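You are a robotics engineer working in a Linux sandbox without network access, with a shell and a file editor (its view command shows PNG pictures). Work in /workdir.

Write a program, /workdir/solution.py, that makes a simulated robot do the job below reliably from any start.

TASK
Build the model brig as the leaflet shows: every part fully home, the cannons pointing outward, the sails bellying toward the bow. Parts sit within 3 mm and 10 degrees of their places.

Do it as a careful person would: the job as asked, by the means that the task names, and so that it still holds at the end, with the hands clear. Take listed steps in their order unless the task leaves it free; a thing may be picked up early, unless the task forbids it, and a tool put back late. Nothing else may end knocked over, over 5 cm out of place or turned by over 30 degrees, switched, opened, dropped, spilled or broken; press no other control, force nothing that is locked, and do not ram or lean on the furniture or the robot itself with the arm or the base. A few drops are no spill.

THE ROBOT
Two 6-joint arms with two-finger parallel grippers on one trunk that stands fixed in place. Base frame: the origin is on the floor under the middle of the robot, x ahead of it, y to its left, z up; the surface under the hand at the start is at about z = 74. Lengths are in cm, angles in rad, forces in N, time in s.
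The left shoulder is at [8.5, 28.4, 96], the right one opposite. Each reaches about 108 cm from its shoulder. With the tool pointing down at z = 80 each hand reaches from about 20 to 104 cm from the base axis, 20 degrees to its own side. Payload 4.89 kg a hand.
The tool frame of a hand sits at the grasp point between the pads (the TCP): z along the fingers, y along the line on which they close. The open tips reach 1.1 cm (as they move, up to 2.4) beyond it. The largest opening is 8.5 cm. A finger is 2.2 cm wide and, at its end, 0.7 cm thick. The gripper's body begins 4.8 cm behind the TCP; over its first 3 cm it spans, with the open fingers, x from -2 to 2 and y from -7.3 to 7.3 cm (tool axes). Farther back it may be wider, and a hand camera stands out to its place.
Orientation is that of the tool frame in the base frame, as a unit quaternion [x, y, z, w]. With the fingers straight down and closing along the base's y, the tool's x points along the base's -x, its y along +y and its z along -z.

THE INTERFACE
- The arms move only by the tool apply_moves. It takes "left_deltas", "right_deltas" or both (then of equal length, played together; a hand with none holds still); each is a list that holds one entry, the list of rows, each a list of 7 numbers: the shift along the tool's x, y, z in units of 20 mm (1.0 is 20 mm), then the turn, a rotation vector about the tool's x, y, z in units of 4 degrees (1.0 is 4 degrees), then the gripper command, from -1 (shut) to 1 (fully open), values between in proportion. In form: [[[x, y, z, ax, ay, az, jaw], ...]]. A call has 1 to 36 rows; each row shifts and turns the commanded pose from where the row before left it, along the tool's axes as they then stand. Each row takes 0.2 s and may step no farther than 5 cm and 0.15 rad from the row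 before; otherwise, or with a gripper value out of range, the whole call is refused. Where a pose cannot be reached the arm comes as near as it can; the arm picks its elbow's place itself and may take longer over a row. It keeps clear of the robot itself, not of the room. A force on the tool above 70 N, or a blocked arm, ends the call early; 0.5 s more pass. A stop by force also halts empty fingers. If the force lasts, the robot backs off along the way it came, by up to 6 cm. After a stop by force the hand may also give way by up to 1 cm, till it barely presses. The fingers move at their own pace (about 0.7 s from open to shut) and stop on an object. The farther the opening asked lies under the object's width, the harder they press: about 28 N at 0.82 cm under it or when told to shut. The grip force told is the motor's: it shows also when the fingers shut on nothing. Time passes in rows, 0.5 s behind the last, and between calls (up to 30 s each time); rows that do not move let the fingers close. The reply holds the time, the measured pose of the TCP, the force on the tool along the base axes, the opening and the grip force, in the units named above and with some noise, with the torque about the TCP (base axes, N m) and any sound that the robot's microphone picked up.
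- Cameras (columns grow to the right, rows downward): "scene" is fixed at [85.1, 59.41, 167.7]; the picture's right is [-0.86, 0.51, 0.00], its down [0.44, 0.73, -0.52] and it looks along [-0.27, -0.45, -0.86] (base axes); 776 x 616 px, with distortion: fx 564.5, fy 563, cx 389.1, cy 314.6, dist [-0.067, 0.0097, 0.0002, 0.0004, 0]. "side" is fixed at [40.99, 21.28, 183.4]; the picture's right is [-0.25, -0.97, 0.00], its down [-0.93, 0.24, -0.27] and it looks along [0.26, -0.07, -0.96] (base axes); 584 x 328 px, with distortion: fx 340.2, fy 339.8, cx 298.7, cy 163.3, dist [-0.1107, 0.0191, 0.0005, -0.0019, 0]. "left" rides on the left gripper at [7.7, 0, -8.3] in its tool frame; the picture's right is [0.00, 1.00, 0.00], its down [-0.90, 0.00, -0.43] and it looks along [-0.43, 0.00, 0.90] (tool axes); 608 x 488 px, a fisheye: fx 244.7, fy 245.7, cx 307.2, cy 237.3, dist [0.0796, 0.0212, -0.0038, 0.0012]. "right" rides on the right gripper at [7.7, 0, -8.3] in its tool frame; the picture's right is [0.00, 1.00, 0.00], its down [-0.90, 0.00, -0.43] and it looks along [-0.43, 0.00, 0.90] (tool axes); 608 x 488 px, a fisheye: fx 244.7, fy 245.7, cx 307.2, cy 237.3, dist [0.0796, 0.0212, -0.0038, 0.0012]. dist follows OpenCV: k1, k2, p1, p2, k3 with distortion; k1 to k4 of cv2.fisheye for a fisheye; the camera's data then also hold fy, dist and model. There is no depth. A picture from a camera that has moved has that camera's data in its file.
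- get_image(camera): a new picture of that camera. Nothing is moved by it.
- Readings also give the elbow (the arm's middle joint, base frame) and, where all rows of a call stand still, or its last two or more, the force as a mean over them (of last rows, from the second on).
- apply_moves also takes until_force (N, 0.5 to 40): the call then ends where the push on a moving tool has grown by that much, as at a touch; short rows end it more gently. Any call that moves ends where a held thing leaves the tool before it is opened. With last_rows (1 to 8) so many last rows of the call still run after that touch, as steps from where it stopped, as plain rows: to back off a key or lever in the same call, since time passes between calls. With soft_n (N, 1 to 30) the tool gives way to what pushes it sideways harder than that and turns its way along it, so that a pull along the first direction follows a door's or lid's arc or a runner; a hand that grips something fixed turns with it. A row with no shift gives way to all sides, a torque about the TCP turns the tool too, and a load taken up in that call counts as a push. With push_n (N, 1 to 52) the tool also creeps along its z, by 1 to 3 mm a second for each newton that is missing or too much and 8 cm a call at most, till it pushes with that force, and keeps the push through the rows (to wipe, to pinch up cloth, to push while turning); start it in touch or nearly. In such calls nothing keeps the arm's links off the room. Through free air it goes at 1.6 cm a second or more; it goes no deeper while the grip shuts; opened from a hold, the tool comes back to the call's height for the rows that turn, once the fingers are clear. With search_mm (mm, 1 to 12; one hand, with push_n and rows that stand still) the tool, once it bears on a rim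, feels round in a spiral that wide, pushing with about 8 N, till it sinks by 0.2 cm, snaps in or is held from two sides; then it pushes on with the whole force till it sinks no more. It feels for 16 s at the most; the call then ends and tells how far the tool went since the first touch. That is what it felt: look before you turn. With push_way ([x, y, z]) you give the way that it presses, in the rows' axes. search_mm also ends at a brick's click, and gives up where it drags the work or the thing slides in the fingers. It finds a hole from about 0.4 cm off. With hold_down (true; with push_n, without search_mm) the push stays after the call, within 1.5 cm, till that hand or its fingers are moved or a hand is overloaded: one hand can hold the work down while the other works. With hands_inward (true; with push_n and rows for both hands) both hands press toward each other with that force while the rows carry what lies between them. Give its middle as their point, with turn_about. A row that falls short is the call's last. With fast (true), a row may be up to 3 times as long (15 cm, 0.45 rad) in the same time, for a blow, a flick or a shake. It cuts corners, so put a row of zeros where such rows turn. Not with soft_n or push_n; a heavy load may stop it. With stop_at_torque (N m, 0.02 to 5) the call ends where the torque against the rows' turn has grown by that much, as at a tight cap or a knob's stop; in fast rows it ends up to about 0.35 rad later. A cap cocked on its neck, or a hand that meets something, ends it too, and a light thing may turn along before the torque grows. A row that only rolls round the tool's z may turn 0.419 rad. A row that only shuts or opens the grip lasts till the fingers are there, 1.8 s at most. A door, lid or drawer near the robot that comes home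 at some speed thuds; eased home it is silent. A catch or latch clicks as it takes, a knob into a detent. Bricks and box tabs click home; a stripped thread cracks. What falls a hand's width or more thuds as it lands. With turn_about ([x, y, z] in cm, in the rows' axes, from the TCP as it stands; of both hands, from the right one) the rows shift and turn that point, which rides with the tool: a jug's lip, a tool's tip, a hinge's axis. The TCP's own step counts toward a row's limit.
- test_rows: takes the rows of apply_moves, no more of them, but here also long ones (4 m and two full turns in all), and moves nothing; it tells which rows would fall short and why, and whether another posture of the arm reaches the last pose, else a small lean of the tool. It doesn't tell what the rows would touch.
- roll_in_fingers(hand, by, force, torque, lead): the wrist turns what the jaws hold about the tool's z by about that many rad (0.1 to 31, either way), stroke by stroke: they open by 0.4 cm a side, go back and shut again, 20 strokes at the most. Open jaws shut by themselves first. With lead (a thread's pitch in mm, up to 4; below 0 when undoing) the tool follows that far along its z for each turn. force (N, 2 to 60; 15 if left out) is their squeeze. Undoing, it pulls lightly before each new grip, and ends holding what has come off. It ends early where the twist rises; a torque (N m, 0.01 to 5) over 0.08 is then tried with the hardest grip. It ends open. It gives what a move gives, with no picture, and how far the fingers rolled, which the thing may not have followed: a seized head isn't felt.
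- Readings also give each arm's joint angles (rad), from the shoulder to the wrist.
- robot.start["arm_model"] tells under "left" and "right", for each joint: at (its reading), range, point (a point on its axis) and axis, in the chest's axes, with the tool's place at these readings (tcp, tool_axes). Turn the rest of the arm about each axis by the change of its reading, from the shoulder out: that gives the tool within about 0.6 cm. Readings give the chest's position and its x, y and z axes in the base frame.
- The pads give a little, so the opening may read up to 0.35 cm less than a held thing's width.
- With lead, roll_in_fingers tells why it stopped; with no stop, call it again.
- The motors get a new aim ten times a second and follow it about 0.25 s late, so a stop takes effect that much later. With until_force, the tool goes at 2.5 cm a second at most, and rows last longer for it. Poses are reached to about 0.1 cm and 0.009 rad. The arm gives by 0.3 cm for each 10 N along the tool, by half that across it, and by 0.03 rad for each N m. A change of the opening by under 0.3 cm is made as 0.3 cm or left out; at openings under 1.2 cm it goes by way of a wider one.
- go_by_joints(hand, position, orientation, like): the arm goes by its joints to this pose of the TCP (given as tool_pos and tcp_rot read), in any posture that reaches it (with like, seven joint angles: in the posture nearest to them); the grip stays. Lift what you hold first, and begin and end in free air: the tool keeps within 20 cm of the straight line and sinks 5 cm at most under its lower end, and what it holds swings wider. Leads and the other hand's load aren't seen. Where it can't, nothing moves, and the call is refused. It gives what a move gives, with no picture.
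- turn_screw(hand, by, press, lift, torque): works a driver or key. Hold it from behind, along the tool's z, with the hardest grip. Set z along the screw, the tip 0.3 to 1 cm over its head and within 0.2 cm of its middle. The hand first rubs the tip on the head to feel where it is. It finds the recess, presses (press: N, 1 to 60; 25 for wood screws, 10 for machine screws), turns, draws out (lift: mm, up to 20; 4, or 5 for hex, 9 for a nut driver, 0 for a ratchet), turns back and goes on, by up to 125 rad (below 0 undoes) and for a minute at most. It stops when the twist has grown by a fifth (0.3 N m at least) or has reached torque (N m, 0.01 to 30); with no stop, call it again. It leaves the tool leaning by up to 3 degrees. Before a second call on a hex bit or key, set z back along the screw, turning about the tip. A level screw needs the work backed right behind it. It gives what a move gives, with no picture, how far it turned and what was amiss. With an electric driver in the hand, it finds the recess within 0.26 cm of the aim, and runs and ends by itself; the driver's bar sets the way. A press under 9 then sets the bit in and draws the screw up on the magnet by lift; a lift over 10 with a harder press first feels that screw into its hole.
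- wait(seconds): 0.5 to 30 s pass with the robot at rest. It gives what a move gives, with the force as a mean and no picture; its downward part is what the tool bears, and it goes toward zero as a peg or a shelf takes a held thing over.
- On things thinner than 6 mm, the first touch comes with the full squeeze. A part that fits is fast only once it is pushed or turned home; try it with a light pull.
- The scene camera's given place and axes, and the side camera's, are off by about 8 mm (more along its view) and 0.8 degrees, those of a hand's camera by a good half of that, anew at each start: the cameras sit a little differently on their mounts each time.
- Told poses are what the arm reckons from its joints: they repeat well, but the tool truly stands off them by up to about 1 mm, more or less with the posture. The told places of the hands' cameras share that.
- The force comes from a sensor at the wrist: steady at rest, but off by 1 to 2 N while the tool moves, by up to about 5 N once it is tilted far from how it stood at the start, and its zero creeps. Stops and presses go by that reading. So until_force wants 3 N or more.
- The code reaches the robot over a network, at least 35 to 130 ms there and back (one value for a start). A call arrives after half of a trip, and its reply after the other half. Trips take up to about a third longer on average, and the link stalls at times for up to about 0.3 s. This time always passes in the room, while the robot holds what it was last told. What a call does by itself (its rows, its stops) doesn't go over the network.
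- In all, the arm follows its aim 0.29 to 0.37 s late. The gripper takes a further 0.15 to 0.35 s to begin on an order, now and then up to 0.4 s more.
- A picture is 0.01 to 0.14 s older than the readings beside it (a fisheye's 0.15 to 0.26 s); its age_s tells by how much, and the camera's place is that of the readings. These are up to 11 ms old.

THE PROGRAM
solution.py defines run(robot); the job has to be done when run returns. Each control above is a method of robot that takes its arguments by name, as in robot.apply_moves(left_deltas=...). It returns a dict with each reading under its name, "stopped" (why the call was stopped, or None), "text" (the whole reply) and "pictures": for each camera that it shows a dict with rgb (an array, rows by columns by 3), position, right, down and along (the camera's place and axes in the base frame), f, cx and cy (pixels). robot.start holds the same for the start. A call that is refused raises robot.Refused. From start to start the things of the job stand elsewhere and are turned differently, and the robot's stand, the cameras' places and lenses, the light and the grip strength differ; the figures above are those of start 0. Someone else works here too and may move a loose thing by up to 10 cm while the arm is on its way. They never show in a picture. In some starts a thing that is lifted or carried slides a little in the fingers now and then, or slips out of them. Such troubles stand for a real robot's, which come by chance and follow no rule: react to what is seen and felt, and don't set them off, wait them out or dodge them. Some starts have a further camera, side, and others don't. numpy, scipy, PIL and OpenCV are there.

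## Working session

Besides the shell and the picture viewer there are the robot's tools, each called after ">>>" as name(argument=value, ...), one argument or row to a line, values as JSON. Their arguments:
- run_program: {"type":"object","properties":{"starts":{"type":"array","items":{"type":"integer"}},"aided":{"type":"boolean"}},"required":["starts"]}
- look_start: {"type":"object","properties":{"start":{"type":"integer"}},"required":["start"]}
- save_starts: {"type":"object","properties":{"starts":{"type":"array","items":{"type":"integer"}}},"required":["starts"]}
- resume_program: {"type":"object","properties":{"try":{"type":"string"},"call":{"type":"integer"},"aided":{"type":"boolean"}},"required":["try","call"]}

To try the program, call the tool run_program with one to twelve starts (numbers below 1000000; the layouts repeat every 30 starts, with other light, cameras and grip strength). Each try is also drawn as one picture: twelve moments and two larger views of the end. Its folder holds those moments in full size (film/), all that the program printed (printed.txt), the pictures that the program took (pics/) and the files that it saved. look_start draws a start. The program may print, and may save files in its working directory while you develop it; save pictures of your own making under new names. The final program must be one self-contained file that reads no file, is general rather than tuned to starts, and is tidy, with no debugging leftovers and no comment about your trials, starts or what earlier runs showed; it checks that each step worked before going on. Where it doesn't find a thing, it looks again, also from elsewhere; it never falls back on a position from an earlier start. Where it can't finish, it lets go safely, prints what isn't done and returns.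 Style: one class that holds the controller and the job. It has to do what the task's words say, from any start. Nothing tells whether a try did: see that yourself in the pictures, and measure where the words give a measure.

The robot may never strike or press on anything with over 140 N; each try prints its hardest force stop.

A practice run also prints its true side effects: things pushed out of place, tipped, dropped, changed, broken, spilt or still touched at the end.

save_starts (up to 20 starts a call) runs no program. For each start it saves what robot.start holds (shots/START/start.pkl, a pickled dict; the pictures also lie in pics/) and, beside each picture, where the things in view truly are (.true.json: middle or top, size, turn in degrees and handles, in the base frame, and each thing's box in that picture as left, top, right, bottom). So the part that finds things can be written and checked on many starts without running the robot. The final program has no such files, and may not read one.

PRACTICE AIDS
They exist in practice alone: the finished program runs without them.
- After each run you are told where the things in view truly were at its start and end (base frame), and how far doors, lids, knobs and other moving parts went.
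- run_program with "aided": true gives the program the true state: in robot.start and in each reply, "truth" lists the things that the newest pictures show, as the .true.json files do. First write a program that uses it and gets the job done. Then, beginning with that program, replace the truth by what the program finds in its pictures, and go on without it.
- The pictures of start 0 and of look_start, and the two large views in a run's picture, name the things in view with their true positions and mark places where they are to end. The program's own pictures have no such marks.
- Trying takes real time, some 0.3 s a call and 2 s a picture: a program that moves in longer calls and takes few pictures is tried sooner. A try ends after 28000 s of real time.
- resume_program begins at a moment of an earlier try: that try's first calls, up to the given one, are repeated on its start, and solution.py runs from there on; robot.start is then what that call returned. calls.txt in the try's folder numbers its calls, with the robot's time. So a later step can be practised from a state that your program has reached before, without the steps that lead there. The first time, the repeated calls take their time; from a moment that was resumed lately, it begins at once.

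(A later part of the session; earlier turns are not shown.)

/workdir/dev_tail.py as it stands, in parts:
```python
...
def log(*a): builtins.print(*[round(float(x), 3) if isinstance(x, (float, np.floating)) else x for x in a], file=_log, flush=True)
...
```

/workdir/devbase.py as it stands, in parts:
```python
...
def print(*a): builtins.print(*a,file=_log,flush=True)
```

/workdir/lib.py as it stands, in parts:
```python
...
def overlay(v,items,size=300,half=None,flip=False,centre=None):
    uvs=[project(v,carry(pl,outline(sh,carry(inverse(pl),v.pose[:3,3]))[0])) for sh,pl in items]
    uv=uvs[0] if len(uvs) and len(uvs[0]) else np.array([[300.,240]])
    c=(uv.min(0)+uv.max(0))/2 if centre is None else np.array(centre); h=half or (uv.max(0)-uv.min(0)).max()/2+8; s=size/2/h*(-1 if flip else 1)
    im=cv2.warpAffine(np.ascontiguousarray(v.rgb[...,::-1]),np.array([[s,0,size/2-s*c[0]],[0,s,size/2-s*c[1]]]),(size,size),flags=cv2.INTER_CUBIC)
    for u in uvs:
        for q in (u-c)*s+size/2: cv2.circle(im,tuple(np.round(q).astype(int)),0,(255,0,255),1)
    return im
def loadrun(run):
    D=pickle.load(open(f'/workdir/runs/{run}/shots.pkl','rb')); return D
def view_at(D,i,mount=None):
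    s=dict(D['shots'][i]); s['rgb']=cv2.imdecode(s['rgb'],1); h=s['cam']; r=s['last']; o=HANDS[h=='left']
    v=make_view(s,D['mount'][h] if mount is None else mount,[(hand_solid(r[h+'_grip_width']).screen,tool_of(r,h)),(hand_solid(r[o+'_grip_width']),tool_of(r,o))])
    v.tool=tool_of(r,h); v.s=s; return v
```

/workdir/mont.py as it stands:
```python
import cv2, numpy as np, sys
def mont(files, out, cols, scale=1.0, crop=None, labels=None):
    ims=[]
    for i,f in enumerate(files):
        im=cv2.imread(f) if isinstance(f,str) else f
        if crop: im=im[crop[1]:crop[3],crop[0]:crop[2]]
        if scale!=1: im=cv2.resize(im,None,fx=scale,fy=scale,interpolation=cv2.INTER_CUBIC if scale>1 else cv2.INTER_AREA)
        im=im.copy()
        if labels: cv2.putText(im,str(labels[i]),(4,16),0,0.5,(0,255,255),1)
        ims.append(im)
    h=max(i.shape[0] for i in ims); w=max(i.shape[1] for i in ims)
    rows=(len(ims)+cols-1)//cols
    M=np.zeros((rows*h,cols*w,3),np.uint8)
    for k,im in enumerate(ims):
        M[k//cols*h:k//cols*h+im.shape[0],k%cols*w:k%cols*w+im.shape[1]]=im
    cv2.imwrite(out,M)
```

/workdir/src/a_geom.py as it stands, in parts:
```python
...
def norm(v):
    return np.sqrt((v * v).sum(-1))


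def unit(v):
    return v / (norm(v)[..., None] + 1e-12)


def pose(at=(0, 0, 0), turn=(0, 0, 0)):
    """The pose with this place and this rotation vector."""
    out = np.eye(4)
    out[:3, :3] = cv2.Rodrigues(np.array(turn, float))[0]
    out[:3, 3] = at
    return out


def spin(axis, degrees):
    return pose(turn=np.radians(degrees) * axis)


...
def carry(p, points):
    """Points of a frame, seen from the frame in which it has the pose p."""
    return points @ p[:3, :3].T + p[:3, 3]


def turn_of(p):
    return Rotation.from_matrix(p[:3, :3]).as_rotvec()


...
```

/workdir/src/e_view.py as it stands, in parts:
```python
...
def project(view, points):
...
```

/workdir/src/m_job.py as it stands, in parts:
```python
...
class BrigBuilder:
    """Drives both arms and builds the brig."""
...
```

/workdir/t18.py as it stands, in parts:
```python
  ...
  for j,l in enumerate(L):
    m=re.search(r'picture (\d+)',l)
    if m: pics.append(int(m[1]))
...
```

>>> run_program(
  starts=[67,76,74,77,80,72],
)

```text
start 67: the program ran to its end; ended at 967 s after 512 calls; force stops 0; side effects: none; picture: runs/019_start67/film.png
truly, at the start (base frame, cm): ship cannon middle [48.7, 27.9, 76.1], turned 39.0 degrees; ship cannon middle [51.9, 16.7, 76.1], turned -88.0 degrees; ship cannon middle [55.3, 2.0, 76.1], turned -29.0 degrees; ship cannon middle [61.2, 14.7, 76.1], turned -180.0 degrees; deck house middle [52.6, -9.6, 76.7], turned -140.0 degrees; ship boat middle [61.6, 2.6, 76.0], turned -96.0 degrees; ship helm middle [51.4, -3.4, 76.8], turned 91.0 degrees; thick mast middle [76.0, -27.0, 80.9], turned -90.0 degrees; wide sail middle [73.0, 41.2, 78.9], turned -90.0 degrees; topmast middle [49.5, -28.9, 79.5], turned -18.0 degrees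; narrow sail middle [57.0, 41.2, 79.1], turned -90.0 degrees; pennant middle [71.0, -38.4, 76.8], turned 8.0 degrees; thick mast middle [76.0, -34.0, 80.9], turned -90.0 degrees; wide sail middle [73.0, 33.7, 78.9], turned -90.0 degrees; topmast middle [54.9, -35.7, 79.5], turned -4.0 degrees; narrow sail middle [57.0, 33.7, 79.1], turned -90.0 degrees
truly, at the end (base frame, cm): ship cannon middle [73.7, 9.5, 82.9], turned 90.0 degrees; ship cannon middle [66.3, 1.0, 82.9], turned -90.0 degrees; ship cannon middle [66.3, 9.5, 82.9], turned -90.0 degrees; ship cannon middle [73.7, 1.0, 82.9], turned 90.0 degrees; deck house middle [70.0, 18.3, 83.5], turned 90.0 degrees; ship boat middle [70.0, 5.2, 82.8], turned 90.0 degrees; ship helm middle [70.0, 23.4, 83.6], turned 91.0 degrees; thick mast middle [70.0, 13.3, 86.1], turned -90.0 degrees; wide sail middle [70.0, 12.4, 88.0], turned -90.0 degrees; topmast middle [70.1, 13.2, 95.6], turned 0.0 degrees; narrow sail middle [70.1, 12.4, 96.4], turned -90.0 degrees; pennant middle [70.0, 11.8, 101.0], turned -90.0 degrees; thick mast middle [70.0, -3.5, 86.1], turned -90.0 degrees; wide sail middle [70.0, -4.4, 88.0], turned -90.0 degrees; topmast middle [70.0, -3.6, 95.5], turned 0.0 degrees; narrow sail middle [70.1, -4.4, 96.4], turned -90.0 degrees
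The brig is built.

start 76: the program ran to its end; ended at 962 s after 506 calls; force stops 0; side effects: none; picture: runs/019_start76/film.png
truly, at the start (base frame, cm): ship cannon middle [60.4, 14.6, 76.1], turned 151.0 degrees; ship cannon middle [62.2, 25.2, 76.1], turned -65.0 degrees; ship cannon middle [65.7, 15.0, 76.1], turned -88.0 degrees; ship cannon middle [68.9, 9.3, 76.1], turned -33.0 degrees; deck house middle [61.4, -1.5, 76.7], turned -105.0 degrees; ship boat middle [69.4, 2.0, 76.0], turned -90.0 degrees; ship helm middle [68.9, -16.8, 76.8], turned 150.0 degrees; thick mast middle [86.0, -27.0, 80.9], turned -90.0 degrees; wide sail middle [83.0, 41.2, 78.9], turned -90.0 degrees; topmast middle [91.7, -33.8, 79.5], turned -94.0 degrees; narrow sail middle [67.0, 41.2, 79.1], turned -90.0 degrees; pennant middle [73.8, -26.5, 76.8], turned 3.0 degrees; thick mast middle [86.0, -34.0, 80.9], turned -90.0 degrees; wide sail middle [83.0, 33.7, 78.9], turned -90.0 degrees; topmast middle [64.8, -34.9, 79.5], turned 135.0 degrees; narrow sail middle [67.0, 33.7, 79.1], turned -90.0 degrees
truly, at the end (base frame, cm): ship cannon middle [83.7, 9.5, 82.9], turned 90.0 degrees; ship cannon middle [76.3, 9.5, 82.9], turned -90.0 degrees; ship cannon middle [76.3, 1.0, 82.9], turned -91.0 degrees; ship cannon middle [83.7, 1.0, 82.9], turned 90.0 degrees; deck house middle [80.0, 18.3, 83.5], turned -90.0 degrees; ship boat middle [80.0, 5.2, 82.8], turned 90.0 degrees; ship helm middle [80.0, 23.4, 83.6], turned -89.0 degrees; thick mast middle [80.0, 13.3, 86.1], turned -90.0 degrees; wide sail middle [80.1, 12.4, 88.0], turned -90.0 degrees; topmast middle [80.0, 13.2, 95.6], turned -89.0 degrees; narrow sail middle [80.1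, 12.3, 96.4], turned -90.0 degrees; pennant middle [80.1, -5.0, 101.0], turned -90.0 degrees; thick mast middle [80.0, -3.5, 86.1], turned -90.0 degrees; wide sail middle [80.0, -4.4, 88.0], turned -90.0 degrees; topmast middle [80.0, -3.6, 95.6], turned -180.0 degrees; narrow sail middle [80.0, -4.4, 96.4], turned -90.0 degrees
The brig is built.

start 74: the program ran to its end; ended at 823 s after 407 calls; force stops 0; side effects: none; picture: runs/019_start74/film.png
truly, at the start (base frame, cm): ship cannon middle [46.7, 14.0, 75.3], turned 9.0 degrees; ship cannon middle [60.2, 28.5, 76.1], turned 27.0 degrees; ship cannon middle [59.4, 18.8, 76.1], turned -42.0 degrees; ship cannon middle [55.7, 14.4, 76.1], turned -81.0 degrees; deck house middle [59.9, -1.3, 76.7], turned 151.0 degrees; ship boat middle [58.9, 7.7, 76.0], turned -56.0 degrees; ship helm middle [48.4, -4.5, 76.8], turned 107.0 degrees; thick mast middle [76.0, -22.0, 80.9], turned -90.0 degrees; wide sail middle [73.0, 46.2, 78.9], turned -90.0 degrees; topmast middle [69.9, -25.7, 79.5], turned 52.0 degrees; narrow sail middle [57.0, 46.2, 79.1], turned -90.0 degrees; pennant middle [85.0, -22.0, 74.7], turned 66.0 degrees; thick mast middle [76.0, -29.0, 80.9], turned -90.0 degrees; wide sail middle [73.0, 38.7, 78.9], turned -90.0 degrees; topmast middle [49.9, -21.4, 79.5], turned 61.0 degrees; narrow sail middle [57.0, 38.7, 79.1], turned -90.0 degrees
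truly, at the end (base frame, cm): ship cannon middle [66.3, 14.5, 82.9], turned -90.0 degrees; ship cannon middle [73.7, 14.5, 82.9], turned 90.0 degrees; ship cannon middle [73.7, 6.0, 82.9], turned 91.0 degrees; ship cannon middle [66.3, 6.0, 82.9], turned -90.0 degrees; deck house middle [70.0, 23.3, 83.5], turned 90.0 degrees; ship boat middle [70.0, 10.2, 82.8], turned -90.0 degrees; ship helm middle [70.0, 28.4, 83.6], turned 90.0 degrees; thick mast middle [70.0, 18.3, 86.1], turned -90.0 degrees; wide sail middle [70.0, 17.4, 88.0], turned -90.0 degrees; topmast middle [70.0, 1.4, 95.6], turned 90.0 degrees; narrow sail middle [70.1, 17.3, 96.4], turned -90.0 degrees; pennant middle [70.0, 16.9, 101.0], turned -90.0 degrees; thick mast middle [70.0, 1.5, 86.1], turned -90.0 degrees; wide sail middle [70.1, 0.6, 88.0], turned -90.0 degrees; topmast middle [70.0, 18.2, 95.5], turned 90.0 degrees; narrow sail middle [70.0, 0.5, 96.4], turned -90.0 degrees
The brig is built.

start 77: the program ran to its end; ended at 817 s after 434 calls; force stops 0; side effects: none; picture: runs/019_start77/film.png
truly, at the start (base frame, cm): ship cannon middle [46.0, 7.4, 74.8], turned -172.0 degrees; ship cannon middle [50.7, 29.2, 76.1], turned 65.0 degrees; ship cannon middle [58.4, 26.3, 76.1], turned -87.0 degrees; ship cannon middle [58.7, 19.9, 76.1], turned 14.0 degrees; deck house middle [60.3, -0.4, 76.7], turned 3.0 degrees; ship boat middle [56.1, 8.3, 76.0], turned -106.0 degrees; ship helm middle [54.2, 1.3, 76.8], turned 66.0 degrees; thick mast middle [76.0, -17.0, 80.9], turned -90.0 degrees; wide sail middle [73.0, 51.2, 78.9], turned -90.0 degrees; topmast middle [55.0, -27.9, 79.5], turned -78.0 degrees; narrow sail middle [57.0, 51.2,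 79.1], turned -90.0 degrees; pennant middle [60.9, -14.6, 76.8], turned 151.0 degrees; thick mast middle [76.0, -24.0, 80.9], turned -90.0 degrees; wide sail middle [73.0, 43.7, 78.9], turned -90.0 degrees; topmast middle [49.3, -17.4, 79.5], turned -178.0 degrees; narrow sail middle [57.0, 43.7, 79.1], turned -90.0 degrees
truly, at the end (base frame, cm): ship cannon middle [66.3, 19.5, 82.9], turned -90.0 degrees; ship cannon middle [73.7, 11.0, 82.9], turned 90.0 degrees; ship cannon middle [66.3, 11.0, 82.9], turned -90.0 degrees; ship cannon middle [73.7, 19.5, 82.9], turned 90.0 degrees; deck house middle [70.0, 28.3, 83.5], turned -90.0 degrees; ship boat middle [70.0, 15.3, 82.8], turned -90.0 degrees; ship helm middle [70.0, 33.4, 83.6], turned 90.0 degrees; thick mast middle [70.0, 23.3, 86.1], turned -90.0 degrees; wide sail middle [70.0, 22.4, 88.0], turned -90.0 degrees; topmast middle [70.0, 6.4, 95.5], turned -90.0 degrees; narrow sail middle [70.1, 22.4, 96.4], turned -90.0 degrees; pennant middle [70.1, 5.1, 101.0], turned -90.0 degrees; thick mast middle [70.0, 6.5, 86.1], turned -90.0 degrees; wide sail middle [70.0, 5.6, 88.0], turned -90.0 degrees; topmast middle [70.0, 23.2, 95.5], turned -90.0 degrees; narrow sail middle [70.0, 5.6, 96.4], turned -90.0 degrees
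The brig is built.

start 80: the program ran to its end; ended at 796 s after 433 calls; force stops 0; side effects: none; picture: runs/019_start80/film.png
truly, at the start (base frame, cm): ship cannon middle [51.6, 57.1, 76.1], turned 45.0 degrees; ship cannon middle [43.6, 44.1, 76.1], turned -3.0 degrees; ship cannon middle [56.1, 22.5, 76.1], turned -93.0 degrees; ship cannon middle [51.0, 17.9, 76.1], turned -134.0 degrees; deck house middle [45.2, 8.7, 76.7], turned 69.0 degrees; ship boat middle [54.7, 10.0, 76.0], turned 147.0 degrees; ship helm middle [45.3, -5.5, 76.8], turned -113.0 degrees; thick mast middle [71.0, -17.0, 80.9], turned -90.0 degrees; wide sail middle [68.0, 51.2, 78.9], turned -90.0 degrees; topmast middle [66.2, -16.3, 79.5], turned 37.0 degrees; narrow sail middle [52.0, 51.2, 79.1], turned -90.0 degrees; pennant middle [44.6, -23.4, 76.8], turned 179.0 degrees; thick mast middle [71.0, -24.0, 80.9], turned -90.0 degrees; wide sail middle [68.0, 43.7, 78.9], turned -90.0 degrees; topmast middle [83.7, -9.3, 75.0], turned 94.0 degrees; narrow sail middle [52.0, 43.7, 79.1], turned -90.0 degrees
truly, at the end (base frame, cm): ship cannon middle [68.7, 11.0, 82.9], turned 90.0 degrees; ship cannon middle [68.7, 19.5, 82.9], turned 90.0 degrees; ship cannon middle [61.3, 11.0, 82.9], turned -90.0 degrees; ship cannon middle [61.3, 19.5, 82.9], turned -91.0 degrees; deck house middle [65.0, 28.3, 83.5], turned 90.0 degrees; ship boat middle [65.0, 15.2, 82.8], turned -90.0 degrees; ship helm middle [65.0, 33.4, 83.6], turned -90.0 degrees; thick mast middle [65.0, 23.3, 86.1], turned -90.0 degrees; wide sail middle [65.1, 22.4, 88.0], turned -90.0 degrees; topmast middle [65.0, 6.4, 95.6], turned 0.0 degrees; narrow sail middle [65.1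, 22.4, 96.4], turned -90.0 degrees; pennant middle [65.1, 5.0, 101.0], turned -90.0 degrees; thick mast middle [65.0, 6.5, 86.1], turned -90.0 degrees; wide sail middle [65.1, 5.6, 88.0], turned -90.0 degrees; topmast middle [65.1, 23.2, 95.6], turned 90.0 degrees; narrow sail middle [65.0, 5.6, 96.4], turned -90.0 degrees
The brig is built.

start 72: the program ran to its end; ended at 779 s after 404 calls; force stops 0; side effects: none; picture: runs/019_start72/film.png
truly, at the start (base frame, cm): ship cannon middle [83.9, 35.4, 75.4], turned 49.0 degrees; ship cannon middle [56.5, -9.8, 76.1], turned -14.0 degrees; ship cannon middle [59.3, 12.5, 76.1], turned 90.0 degrees; ship cannon middle [58.0, 4.7, 76.1], turned -87.0 degrees; deck house middle [50.3, 12.0, 76.7], turned 80.0 degrees; ship boat middle [57.1, -0.4, 76.0], turned 165.0 degrees; ship helm middle [48.8, 4.0, 76.8], turned 113.0 degrees; thick mast middle [76.0, -27.0, 80.9], turned -90.0 degrees; wide sail middle [73.0, 41.2, 78.9], turned -90.0 degrees; topmast middle [63.4, -23.6, 79.5], turned 173.0 degrees; narrow sail middle [57.0, 41.2, 79.1], turned -90.0 degrees; pennant middle [49.9, -22.4, 76.8], turned -146.0 degrees; thick mast middle [76.0, -34.0, 80.9], turned -90.0 degrees; wide sail middle [73.0, 33.7, 78.9], turned -90.0 degrees; topmast middle [68.0, -29.5, 79.5], turned -10.0 degrees; narrow sail middle [57.0, 33.7, 79.1], turned -90.0 degrees
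truly, at the end (base frame, cm): ship cannon middle [73.7, 1.0, 82.9], turned 89.0 degrees; ship cannon middle [66.3, 9.5, 82.9], turned -90.0 degrees; ship cannon middle [73.8, 9.5, 82.9], turned 90.0 degrees; ship cannon middle [66.3, 1.0, 82.9], turned -90.0 degrees; deck house middle [70.0, 18.3, 83.5], turned 90.0 degrees; ship boat middle [70.0, 5.2, 82.8], turned 90.0 degrees; ship helm middle [70.0, 23.4, 83.6], turned 90.0 degrees; thick mast middle [70.0, 13.3, 86.1], turned -90.0 degrees; wide sail middle [70.0, 12.4, 88.0], turned -90.0 degrees; topmast middle [70.0, -3.6, 95.6], turned -180.0 degrees; narrow sail middle [70.0, 12.4, 96.4], turned -90.0 degrees; pennant middle [70.1, -5.0, 101.0], turned -89.0 degrees; thick mast middle [70.0, -3.5, 86.1], turned -90.0 degrees; wide sail middle [70.0, -4.4, 88.0], turned -90.0 degrees; topmast middle [70.0, 13.2, 95.6], turned 0.0 degrees; narrow sail middle [70.0, -4.4, 96.4], turned -90.0 degrees
The brig is built.
```

```bash
cd /workdir && python3 sumlog.py 019_start67 019_start76 019_start74 019_start77 019_start80 019_start72 | cut -c1-330; ls runs/019_start74/film
```

```text
## 019_start67
 hull 0.849 calibrated 0.844 calibrated 0.884 SWEEP EXAMINE F:cannon [48.3 28.49 74.81] up 1.00 sc 23 sh 0.66 UNSURE
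t187 cannon R l c2.8 w4.1: A0.57 SET_DOWN L0.63[-0.11 -0.13 -0.01] EXAMINE F:cannon [52.51 8.7 74.84] up 1.00 sc 23 sh 0.58 sure
t250 boat R l c2.9 w5.9: A0.80 SET_DOWN L0.64[-0.01 -0.03 -0.03] EXAMINE F:boat [54.11 8.58 74.82] up 1.00 sc 35 sh 0.74 sure
t408 mast S r c0.3 w0.8: A0.53 L0.48[0.07 0.05 -0.01] R114/0.46 t2.08 s-0.05 p15:-0.14 H1.5
t633 narrow sail S l c0.6 w1.44: A0.64 L0.49[-0.07 -0.03 -0.] S0.71 t-0.19 p15:-0.20 H0.9 SWEEP SWEEP SWEEP EXAMINE RESCAN F:pennant [50.55 -39.82 74.12] up 0.95 sc 12 sh 0.26 UNSURE F:pennant [69.38 -41.01 73.9] up 0.31 sc 10 sh 0.27 UNSURE EXAMINE F:pennant [50.92 -38.69 74.79] up 1.00 sc 12 sh 0.41 UNSURE EXAMINE F:pennant [6
end t 967 cpu 64.808
## 019_start76
 hull 0.821 calibrated 0.876 calibrated 0.856 SWEEP
t172 cannon S l c1.3 w1.6: A0.59 FAILED cannon EXAMINE F:cannon [67.14 17.93 74.8] up 1.00 sc 14 sh 0.31 UNSURE
t195 cannon S l c1.0 w1.6: A0.39 L0.35>0.36[-0.26 0.01 0.] turn [-0.02 0.06 0.27] R169/0.80 t0.12 p15:0.12 p30:0.09 H3.2
t226 boat R l c2.8 w5.9: A0.75 SET_DOWN L0.59[-0.05 0.01 -0.] EXAMINE F:boat [62.46 11.81 74.79] up 1.00 sc 41 sh 0.65 sure
t302 deck house S l c0.4 w4.2: A0.62 STOP[178]stopped in row 9 (left hand): the held thing left the tool; the commanded pose i SOUND heard thud RESCAN F:deck house [63.18 -5.71 78.55] up -1.00 sc 95 sh 0.58 UNSURE FAILED deck house EXAMINE F:deck house [63.21 -5.68 78.46] up -1.00 sc 104 sh 0.59 UNSURE
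t338 deck house R r c2.5 w4.2: A0.64 SET_DOWN L0.59[0.01 0.02 -0.05] EXAMINE F:deck house [61.11 -1.67 77.12] up 0.06 sc 86 sh 0.53 UNSURE
t453 mast S r c0.3 w0.8: A0.68 L0.56[0.06 0.02 -0.] R56/0.84 t1.99 s-0.00 p15:-0.01 H1.9
t489 mast S r c0.8 w0.8: A0.59 L0.52[-0.04 0.08 0.] R84/0.32 t1.95 s-0.19 p15:-0.20 H1.4
t597 topmast S r c0.5 w0.6: A0.51 FAILED topmast EXAMINE F:topmast [64.73 -34.75 74.8] up 1.00 sc 41 sh 0.52 sure
t710 narrow sail S l c0.7 w1.44: A0.62 STOP[385]stopped in row 14 (left hand): the held thing left the tool; the commanded pose  SOUND heard thud RESCAN F:narrow sail [65.25 22.54 76.31] up -0.46 sc 81 sh 0.62 UNSURE FAILED narrow sail EXAMINE F:narrow sail [65.25 22.53 76.27] up -0.47 sc 93 sh 0.55 UNSURE
t746 narrow sail R l c0.5 w1.44: A0.65 SET_DOWN L0.57[0.03 0. -0.] EXAMINE F:narrow sail [62.36 -11.91 76.33] up -0.47 sc 119 sh 0.60 UNSURE
t870 pennant R r c0.5 w1.4: A0.45 SET_DOWN L0.35[-0.11 0. 0.] EXAMINE F:pennant [62.48 -0.18 74.81] up 1.00 sc 12 sh 0.43 sure
end t 962 cpu 51.478
## 019_start74
 hull 0.881 calibrated 0.91 calibrated 0.902 SWEEP
t236 deck house S l c0.4 w4.2: A0.62 L0.30>0.59[-0.02 -0.07 0.59] turn [0.53 0.34 -0.49] R70/0.85 t-0.03 p15:-0.08 H5.6 EXAMINE F:helm [48.5 -4.47 74.84] up 1.00 sc 20 sh 0.47 UNSURE
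t299 mast S r c0.1 w0.8: A0.53 L0.54[-0.04 -0.05 -0.01] R60/0.85 t1.87 s-0.09 p15:-0.10 H1.3
t438 topmast S l c0.1 w0.6: A0.62 L0.58[0.09 -0.01 0.] S0.58 t0.22 s0.18 p15:0.19 p30:0.18 H3.8
t649 pennant R r c1.1 w1.4: A0.58 SET_DOWN L0.41[-0.03 -0. 0.01] EXAMINE F:pennant [52.61 -1.03 75.47] up 0.01 sc 21 sh 0.54 UNSURE
t694 pennant R l c2.8 w1.4: GONE [array([52.61, -1.03, 75.47])] RESCAN F:pennant [57.03 -6.07 75.51] up -0.00 sc 19 sh 0.61 UNSURE FAILED pennant EXAMINE F:pennant [57.06 -6.08 75.51] up 0.01 sc 19 sh 0.58 UNSURE
t726 pennant R r c2.8 w1.4: A0.56 SET_DOWN L0.42[-0.02 -0.05 0.] EXAMINE F:pennant [52.62 0.09 74.78] up 1.00 sc 14 sh 0.50 sure
end t 823 cpu 37.423
## 019_start77
 hull 0.865 calibrated 0.91 calibrated 0.916 SWEEP EXAMINE F:cannon [46.98 8.26 74.79] up -0.02 sc 15 sh 0.64 UNSURE
t181 cannon R l c5.2 w4.1: A0.64 SET_DOWN L0.21[-0. 0. -0.] EXAMINE F:cannon [54.23 20.46 75.61] up -0.04 sc 29 sh 0.56 UNSURE
t219 cannon R l c4.9 w4.1: A0.68 SET_DOWN L0.58[0.08 0.03 0.01] EXAMINE F:cannon [53.95 19.96 74.81] up 1.00 sc 21 sh 0.60 sure
t549 topmast S r c0.2 w0.6: A0.61 L0.62[0.13 -0.06 0.01] S0.69 t0.25 s0.20 p15:0.21 p30:0.20 H4.7
t637 narrow sail S l c0.6 w1.44: A0.57 L0.32>0.36[0.26 0. 0.06] turn [-0. 7.65 0.] S0.70 t0.13 p15:0.07 H1.3 EXAMINE F:pennant [79.82 -19.05 75.77] up 0.13 sc 8 sh 0.34 UNSURE
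t714 pennant R r c0.9 w1.4: A0.21 FAILED pennant EXAMINE F:pennant [80.67 -18.4 74.79] up 1.00 sc 10 sh 0.64 UNSURE
t732 pennant R r c0.3 w1.4: A0.69 SET_DOWN L0.41[0. -0.05 0.] EXAMINE F:pennant [53.92 0.51 74.78] up 1.00 sc 13 sh 0.63 sure
end t 817 cpu 44.346
## 019_start80
 hull 0.889 calibrated 0.89 calibrated 0.917 SWEEP EXAMINE F:cannon [43.56 44.84 74.8] up 1.00 sc 20 sh 0.46 UNSURE EXAMINE F:cannon [50.95 57.67 74.82] up 1.00 sc 23 sh 0.56 UNSURE
t351 mast S l c0.5 w0.8: A0.56 L0.49[0.13 0.01 -0.03] R144/0.88 t2.02 s0.07 p15:0.06 H1.6
t499 topmast R r c1.8 w0.92: A0.66 SET_DOWN L0.50[-0.16 0.01 -0.02] EXAMINE F:topmast [49.86 -1.47 76.47] up -0.17 sc 36 sh 0.62 UNSURE
t540 topmast R l c0.5 w0.6: A0.77 SET_DOWN L0.49[0.04 0.07 -0.] EXAMINE F:topmast [49.74 -1.48 76.45] up -0.16 sc 37 sh 0.65 UNSURE
t575 topmast R l c2.6 w0.6: A0.68 SET_DOWN L0.40[0.04 0.09 -0.09] EXAMINE F:topmast [47.5 -0.75 74.73] up 1.00 sc 43 sh 0.60 sure
end t 796 cpu 32.501
## 019_start72
 hull 0.889 calibrated 0.916 calibrated 0.905 SWEEP EXAMINE F:cannon [82.79 35.47 75.09] up 0.21 sc 17 sh 0.41 UNSURE
t181 cannon R l c5.7 w4.1: A0.33 SET_DOWN L0.35[0.08 -0.03 0.01] EXAMINE F:cannon [55.74 -10.75 75.6] up -0.04 sc 27 sh 0.56 UNSURE
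t221 cannon R l c4.9 w4.1: A0.67 SET_DOWN L0.56[0.14 -0.06 0.01] EXAMINE F:cannon [55.59 -10.96 74.8] up 1.00 sc 23 sh 0.55 sure
t258 cannon S r c0.7 w1.6: A0.52 L0.46[-0.03 -0.09 -0.] R255/0.90 t0.49 s0.00 p15:0.00 H4.1
t448 mast S r c0.3 w0.8: A0.58 L0.53[-0.03 -0.08 -0.01] R45/0.59 t1.92 s-0.04 p15:-0.06 H1.9
end t 779 cpu 32.787
00_0s.png
01_37s.png
02_64s.png
03_109s.png
04_143s.png
05_207s.png
06_257s.png
07_359s.png
08_447s.png
09_626s.png
10_738s.png
11_823s.png
```

View /workdir/runs/019_start74/film.png

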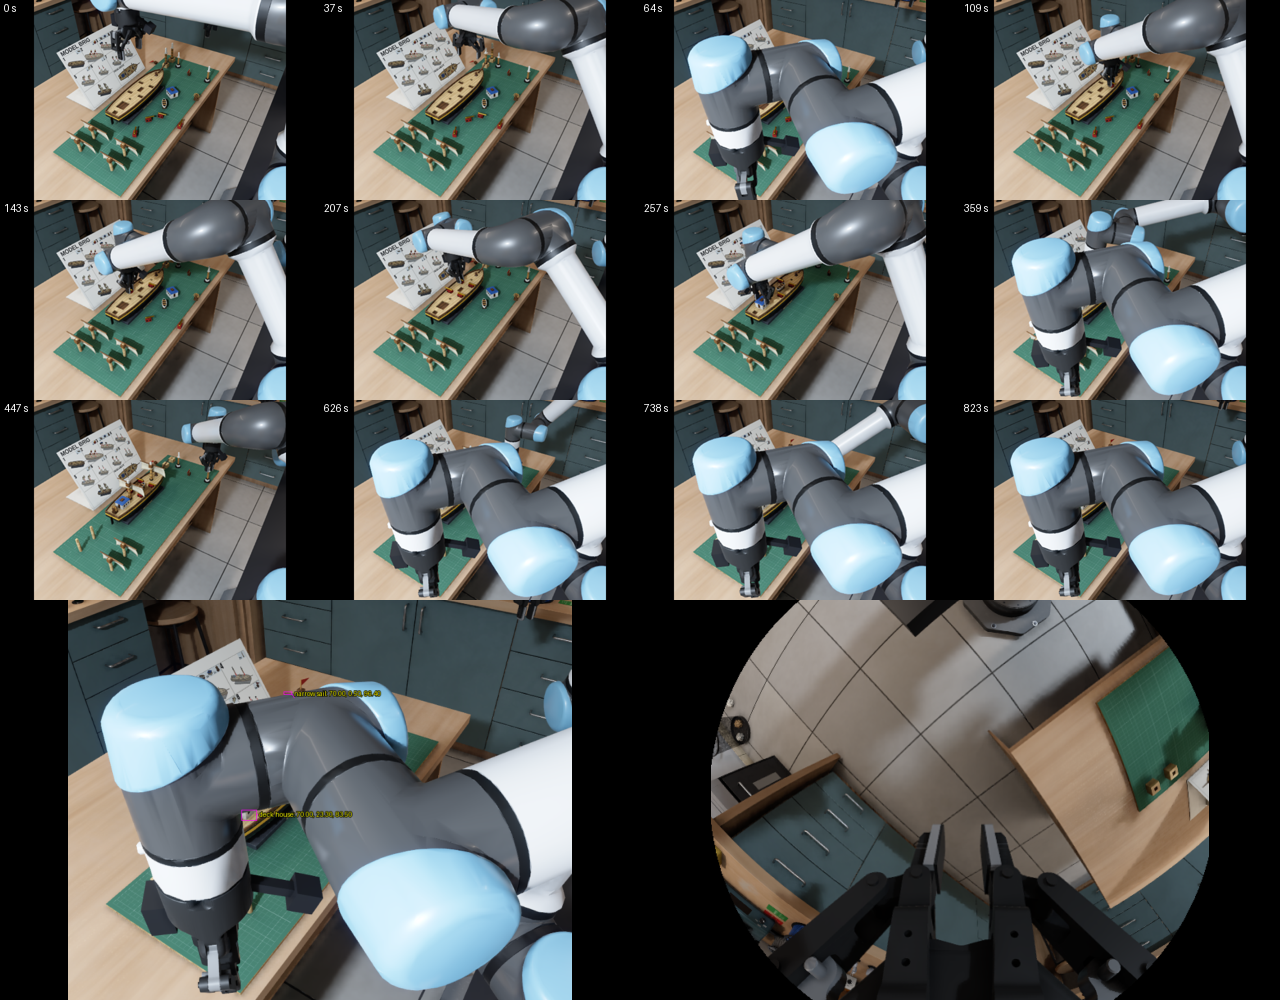

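```bash
cd /workdir && cat > endview.py <<'E'
from lib import *
ims=[]
for r in sys.argv[1:]:
    D=loadrun(r); L=open(f'runs/{r}/log.txt').read().split('INSPECT')
    import re
    idx=[int(x) for x in re.findall(r'picture (\d+)',L[-1])][:3] if len(L)>1 else [len(D['shots'])-1]
    best=None
    for i in idx:
        v=view_at(D,i); hull=[p for n,p,_ in v.s['world'] if n=='hull'][0]; w=abs(unit(v.pose[:3,3]-hull[:3,3])@hull[:3,1])
        if best is None or w>best[0]: best=w,v,hull
    _,v,hull=best; c=project(v,carry(hull,9*Z)); im=overlay(v,[],520,half=170,centre=c); cv2.putText(im,r,(5,20),0,0.7,(0,255,255),2); ims.append(im)
ims+=[np.zeros_like(ims[0])]*(-len(ims)%3)
cv2.imwrite('o.png',np.vstack([np.hstack(ims[i:i+3]) for i in range(0,len(ims),3)]))
E
python3 endview.py 019_start67 019_start76 019_start74 019_start77 019_start80 019_start72; grep -v "^  \[" runs/019_start67/log.txt | sed -n '4,26p' | cut -c1-160; grep -v "^  \[" runs/019_start67/log.txt | grep -A30 -m1 "shows narrow.*" | tail -22 | cut -c1-160;  grep -v "^  \[" runs/019_start67/log.txt | tail -62 | head -24 | cut -c1-160
```

```text
SWEEP
DISCOVER 20 views, missing 17 cpu 15.814
   found wide sail [73.03 34.46 79.94] [  0.2   0.2 -90.2] up 1.00 sc 99 sh 0.60 sure
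   found wide sail [73.12 41.93 79.98] [  0.1   0.8 -90.2] up 1.00 sc 90 sh 0.57 sure
   found narrow sail [57.05 34.49 79.91] [  0.5   0.8 -89.9] up 1.00 sc 72 sh 0.59 sure
   found narrow sail [57.08 41.94 79.91] [ -0.6   0.  -89.9] up 1.00 sc 62 sh 0.59 sure
   found mast [ 75.99 -27.03  74.74] [-0.2  0.2  0.4] up 1.00 sc 44 sh 0.61 sure
   found mast [ 75.96 -34.04  74.77] [ 0.   0.4 90.3] up 1.00 sc 30 sh 0.57 sure
   found deck house [52.62 -9.58 74.8 ] [-0.1  0.  39.9] up 1.00 sc 94 sh 0.56 sure
   found topmast [ 49.49 -28.86  74.79] [  0.   -0.1 -19.9] up 1.00 sc 29 sh 0.49 UNSURE
   found topmast [ 54.9  -35.68  74.75] [ 0.  -0.  -3.3] up 1.00 sc 29 sh 0.51 sure
   found boat [61.65  2.56 74.82] [-0.   0.  83.6] up 1.00 sc 33 sh 0.69 sure
   found cannon [55.72  2.65 74.81] [  0.    0.  150.8] up 1.00 sc 19 sh 0.40 sure
   found cannon [61.27 13.84 74.78] [-0.  -0.   0.8] up 1.00 sc 20 sh 0.61 sure
   found cannon [52.77 16.65 74.81] [ 0.  -0.  91.4] up 1.00 sc 15 sh 0.45 sure
   found helm [51.42 -3.38 74.8 ] [ 0.  -0.  90.2] up 1.00 sc 16 sh 0.39 sure
   found cannon [48.26 28.51 74.78] [   0.     0.  -141.7] up 1.00 sc 12 sh 0.58 UNSURE
EXAMINE
DISCOVER 3 views, missing ['cannon', 'pennant', 'pennant'] cpu 16.523
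   found cannon [48.3  28.49 74.81] [   0.    -0.  -140.6] up 1.00 sc 23 sh 0.66 UNSURE
===== cannon SEAT [52.77 16.65 74.81] [ 0.  -0.  91.4] left cost 0.631 w 1.6 3.2 2.5 tool [0.   0.   3.15] [127.3 127.3   0. ] cpu 18.133
approach 0.531 [-0.03  0.01  0.  ] [ 0.  -0.   0.8]
load 0.45 0.45
SWEEP
DISCOVER 10 views, missing ['pennant', 'pennant'] cpu 47.393
DISCOVER 9 views, missing ['pennant', 'pennant'] cpu 48.196
SWEEP
DISCOVER 10 views, missing ['pennant', 'pennant'] cpu 51.505
DISCOVER 9 views, missing ['pennant', 'pennant'] cpu 52.33
SWEEP
DISCOVER 10 views, missing ['pennant', 'pennant'] cpu 55.956
   found pennant [ 50.92 -38.62  74.79] [  0.    0.  121.9] up 1.00 sc 13 sh 0.42 UNSURE
EXAMINE
DISCOVER 3 views, missing ['pennant', 'pennant'] cpu 57.227
RESCAN
DISCOVER 3 views, missing ['pennant', 'pennant'] cpu 58.936
   found pennant [ 50.55 -39.82  74.12] [ 11.8  18.1 118.1] up 0.95 sc 12 sh 0.26 UNSURE
   found pennant [ 69.38 -41.01  73.9 ] [ -76.7  -53.  -123.1] up 0.31 sc 10 sh 0.27 UNSURE
EXAMINE
DISCOVER 3 views, missing ['pennant'] cpu 59.946
   found pennant [ 50.92 -38.69  74.79] [ -0.    0.  122.9] up 1.00 sc 12 sh 0.41 UNSURE
EXAMINE
DISCOVER 3 views, missing ['pennant'] cpu 61.593
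   found pennant [ 69.77 -38.59  74.78] [ 0.  -0.   7.3] up 1.00 sc 15 sh 0.41 UNSURE
===== pennant SEAT [ 50.92 -38.69  74.79] [ -0.    0.  122.9] right cost 0.295 w 1.4 3.0 2.3 tool [0.   0.   2.75] [180.   0.   0.] cpu 61.711
load 0.491 0.491
refit_load 0 shift [-0.07 -0.03 -0.  ] turn [ 0.02  0.54 -0.38]
support 0.715 [0.11 0.16]
touch -0.19
pushed 15 -0.2
shows narrow sail 0.459 0.933
SWEEP
DISCOVER 10 views, missing ['pennant', 'pennant'] cpu 47.393
DISCOVER 9 views, missing ['pennant', 'pennant'] cpu 48.196
SWEEP
DISCOVER 10 views, missing ['pennant', 'pennant'] cpu 51.505
DISCOVER 9 views, missing ['pennant', 'pennant'] cpu 52.33
SWEEP
DISCOVER 10 views, missing ['pennant', 'pennant'] cpu 55.956
   found pennant [ 50.92 -38.62  74.79] [  0.    0.  121.9] up 1.00 sc 13 sh 0.42 UNSURE
EXAMINE
DISCOVER 3 views, missing ['pennant', 'pennant'] cpu 57.227
RESCAN
DISCOVER 3 views, missing ['pennant', 'pennant'] cpu 58.936
   found pennant [ 50.55 -39.82  74.12] [ 11.8  18.1 118.1] up 0.95 sc 12 sh 0.26 UNSURE
   found pennant [ 69.38 -41.01  73.9 ] [ -76.7  -53.  -123.1] up 0.31 sc 10 sh 0.27 UNSURE
EXAMINE
DISCOVER 3 views, missing ['pennant'] cpu 59.946
   found pennant [ 50.92 -38.69  74.79] [ -0.    0.  122.9] up 1.00 sc 12 sh 0.41 UNSURE
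```

View /workdir/o.png

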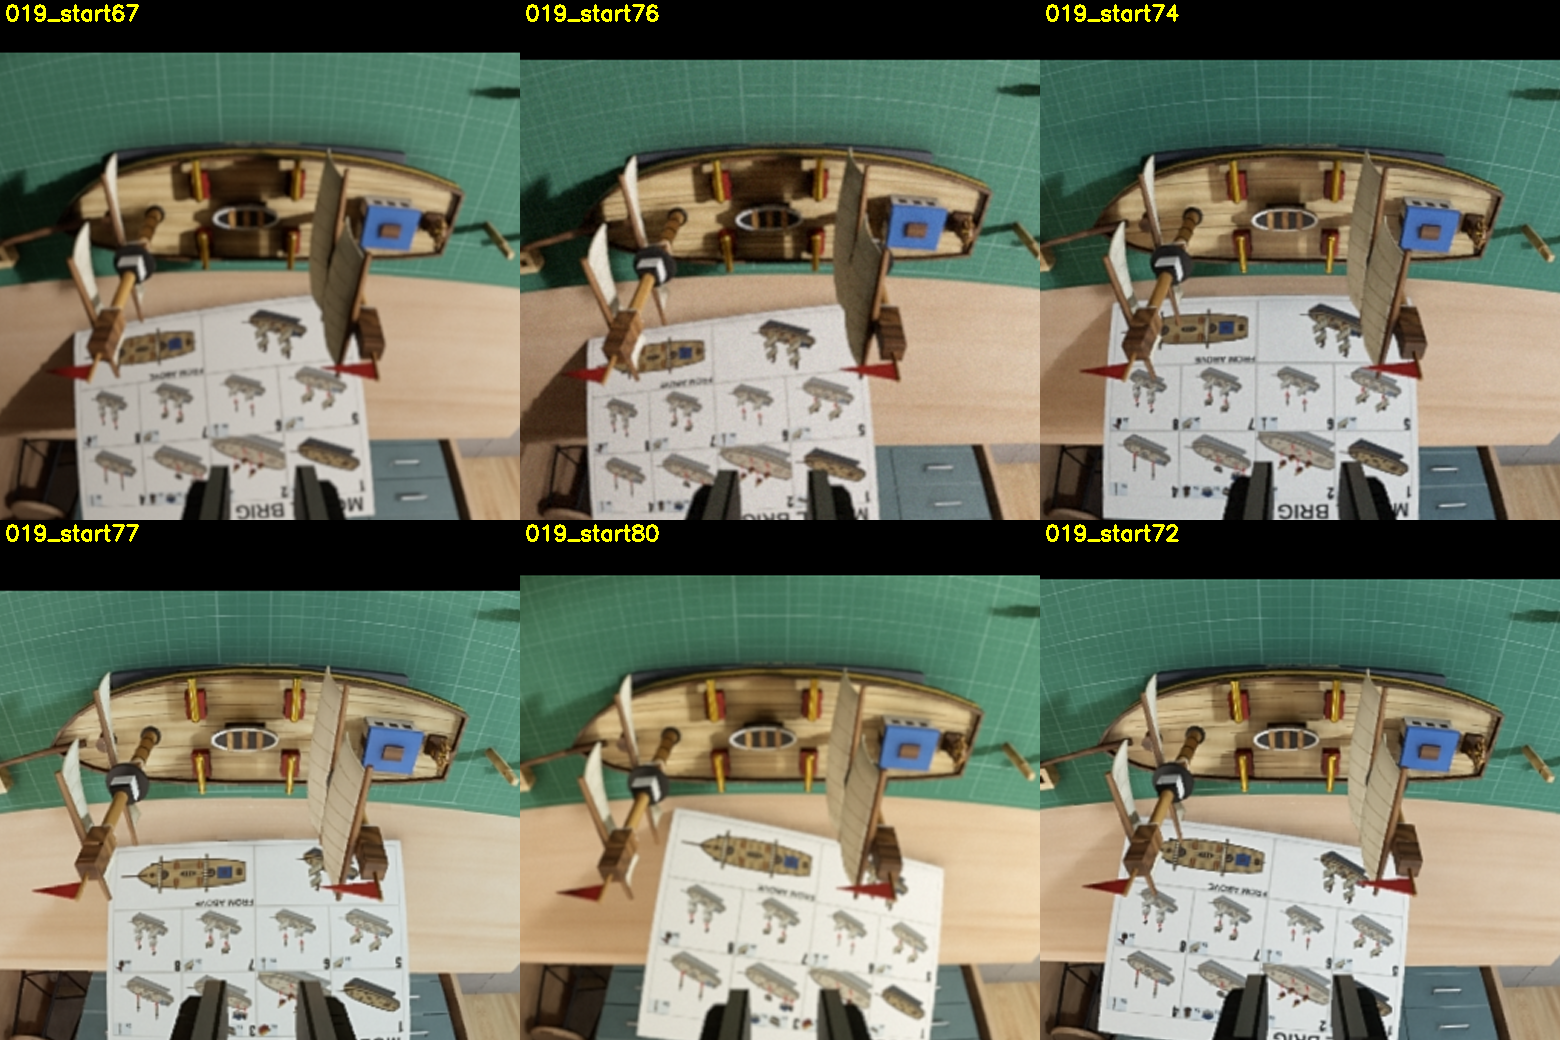

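```bash
cd /workdir && grep -n "picture\|SWEEP\|EXAMINE\|RESCAN\|DISCOVER" runs/019_start67/log.txt | awk '/SWEEP|EXAMINE|RESCAN|DISCOVER/{printf "%s ", $1} /picture/{printf "%s ",$4}' | cut -c1-1500; cat > t27.py <<'E'
from devlib import *
D=loadrun('019_start67'); b=BrigBuilder(Record(start={})); k=b.kinds['pennant']
P=[pose((50.92,-38.69,74.79))@spin(Z,122.9),pose((69.77,-38.59,74.78))@spin(Z,7.3)]
print(D['mat'][:3,3],np.degrees(turn_of(D['mat'])))
rows=[]
for p in P:
    V=sorted([view_at(D,i) for i in range(20)],key=lambda v:norm(v.pose[:3,3]-p[:3,3]))[:3]+sorted([view_at(D,i) for i in range(len(D['shots'])-30,len(D['shots']))],key=lambda v:norm(v.pose[:3,3]-p[:3,3]))[1:4]
    rows.append(np.hstack([overlay(v,[(k.shape,p)],260,half=32) for v in V]))
cv2.imwrite('o.png',np.vstack(rows))
E
python3 t27.py
```

```text
0 1 2 3 4 5 6 7 8 9 10 11 30:SWEEP 12 13 14 15 16 17 18 19 20 21 52:DISCOVER 68:EXAMINE 22 23 24 76:DISCOVER 25 26 27 28 29 30 31 32 33 34 35 169:EXAMINE 36 37 38 176:DISCOVER 39 40 41 42 43 222:EXAMINE 44 45 46 229:DISCOVER 47 48 49 50 51 52 53 54 55 56 57 58 59 60 61 62 63 64 65 66 67 403:EXAMINE 68 69 70 411:DISCOVER 71 72 73 74 75 76 77 78 79 80 81 82 511:SWEEP 83 84 85 86 87 88 89 90 91 92 533:DISCOVER 93 94 95 96 97 98 99 100 101 552:DISCOVER 553:SWEEP 102 103 104 105 106 107 108 109 110 111 576:DISCOVER 112 113 114 115 116 117 118 119 120 595:DISCOVER 596:SWEEP 121 122 123 124 125 126 127 128 129 130 619:DISCOVER 621:EXAMINE 131 132 133 628:DISCOVER 629:RESCAN 134 135 136 636:DISCOVER 639:EXAMINE 137 138 139 646:DISCOVER 648:EXAMINE 140 141 142 655:DISCOVER 143 144 145 146 147 148 149 150 151 
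[65.025  4.583 74.8  ] [0. 0. 0.]
```

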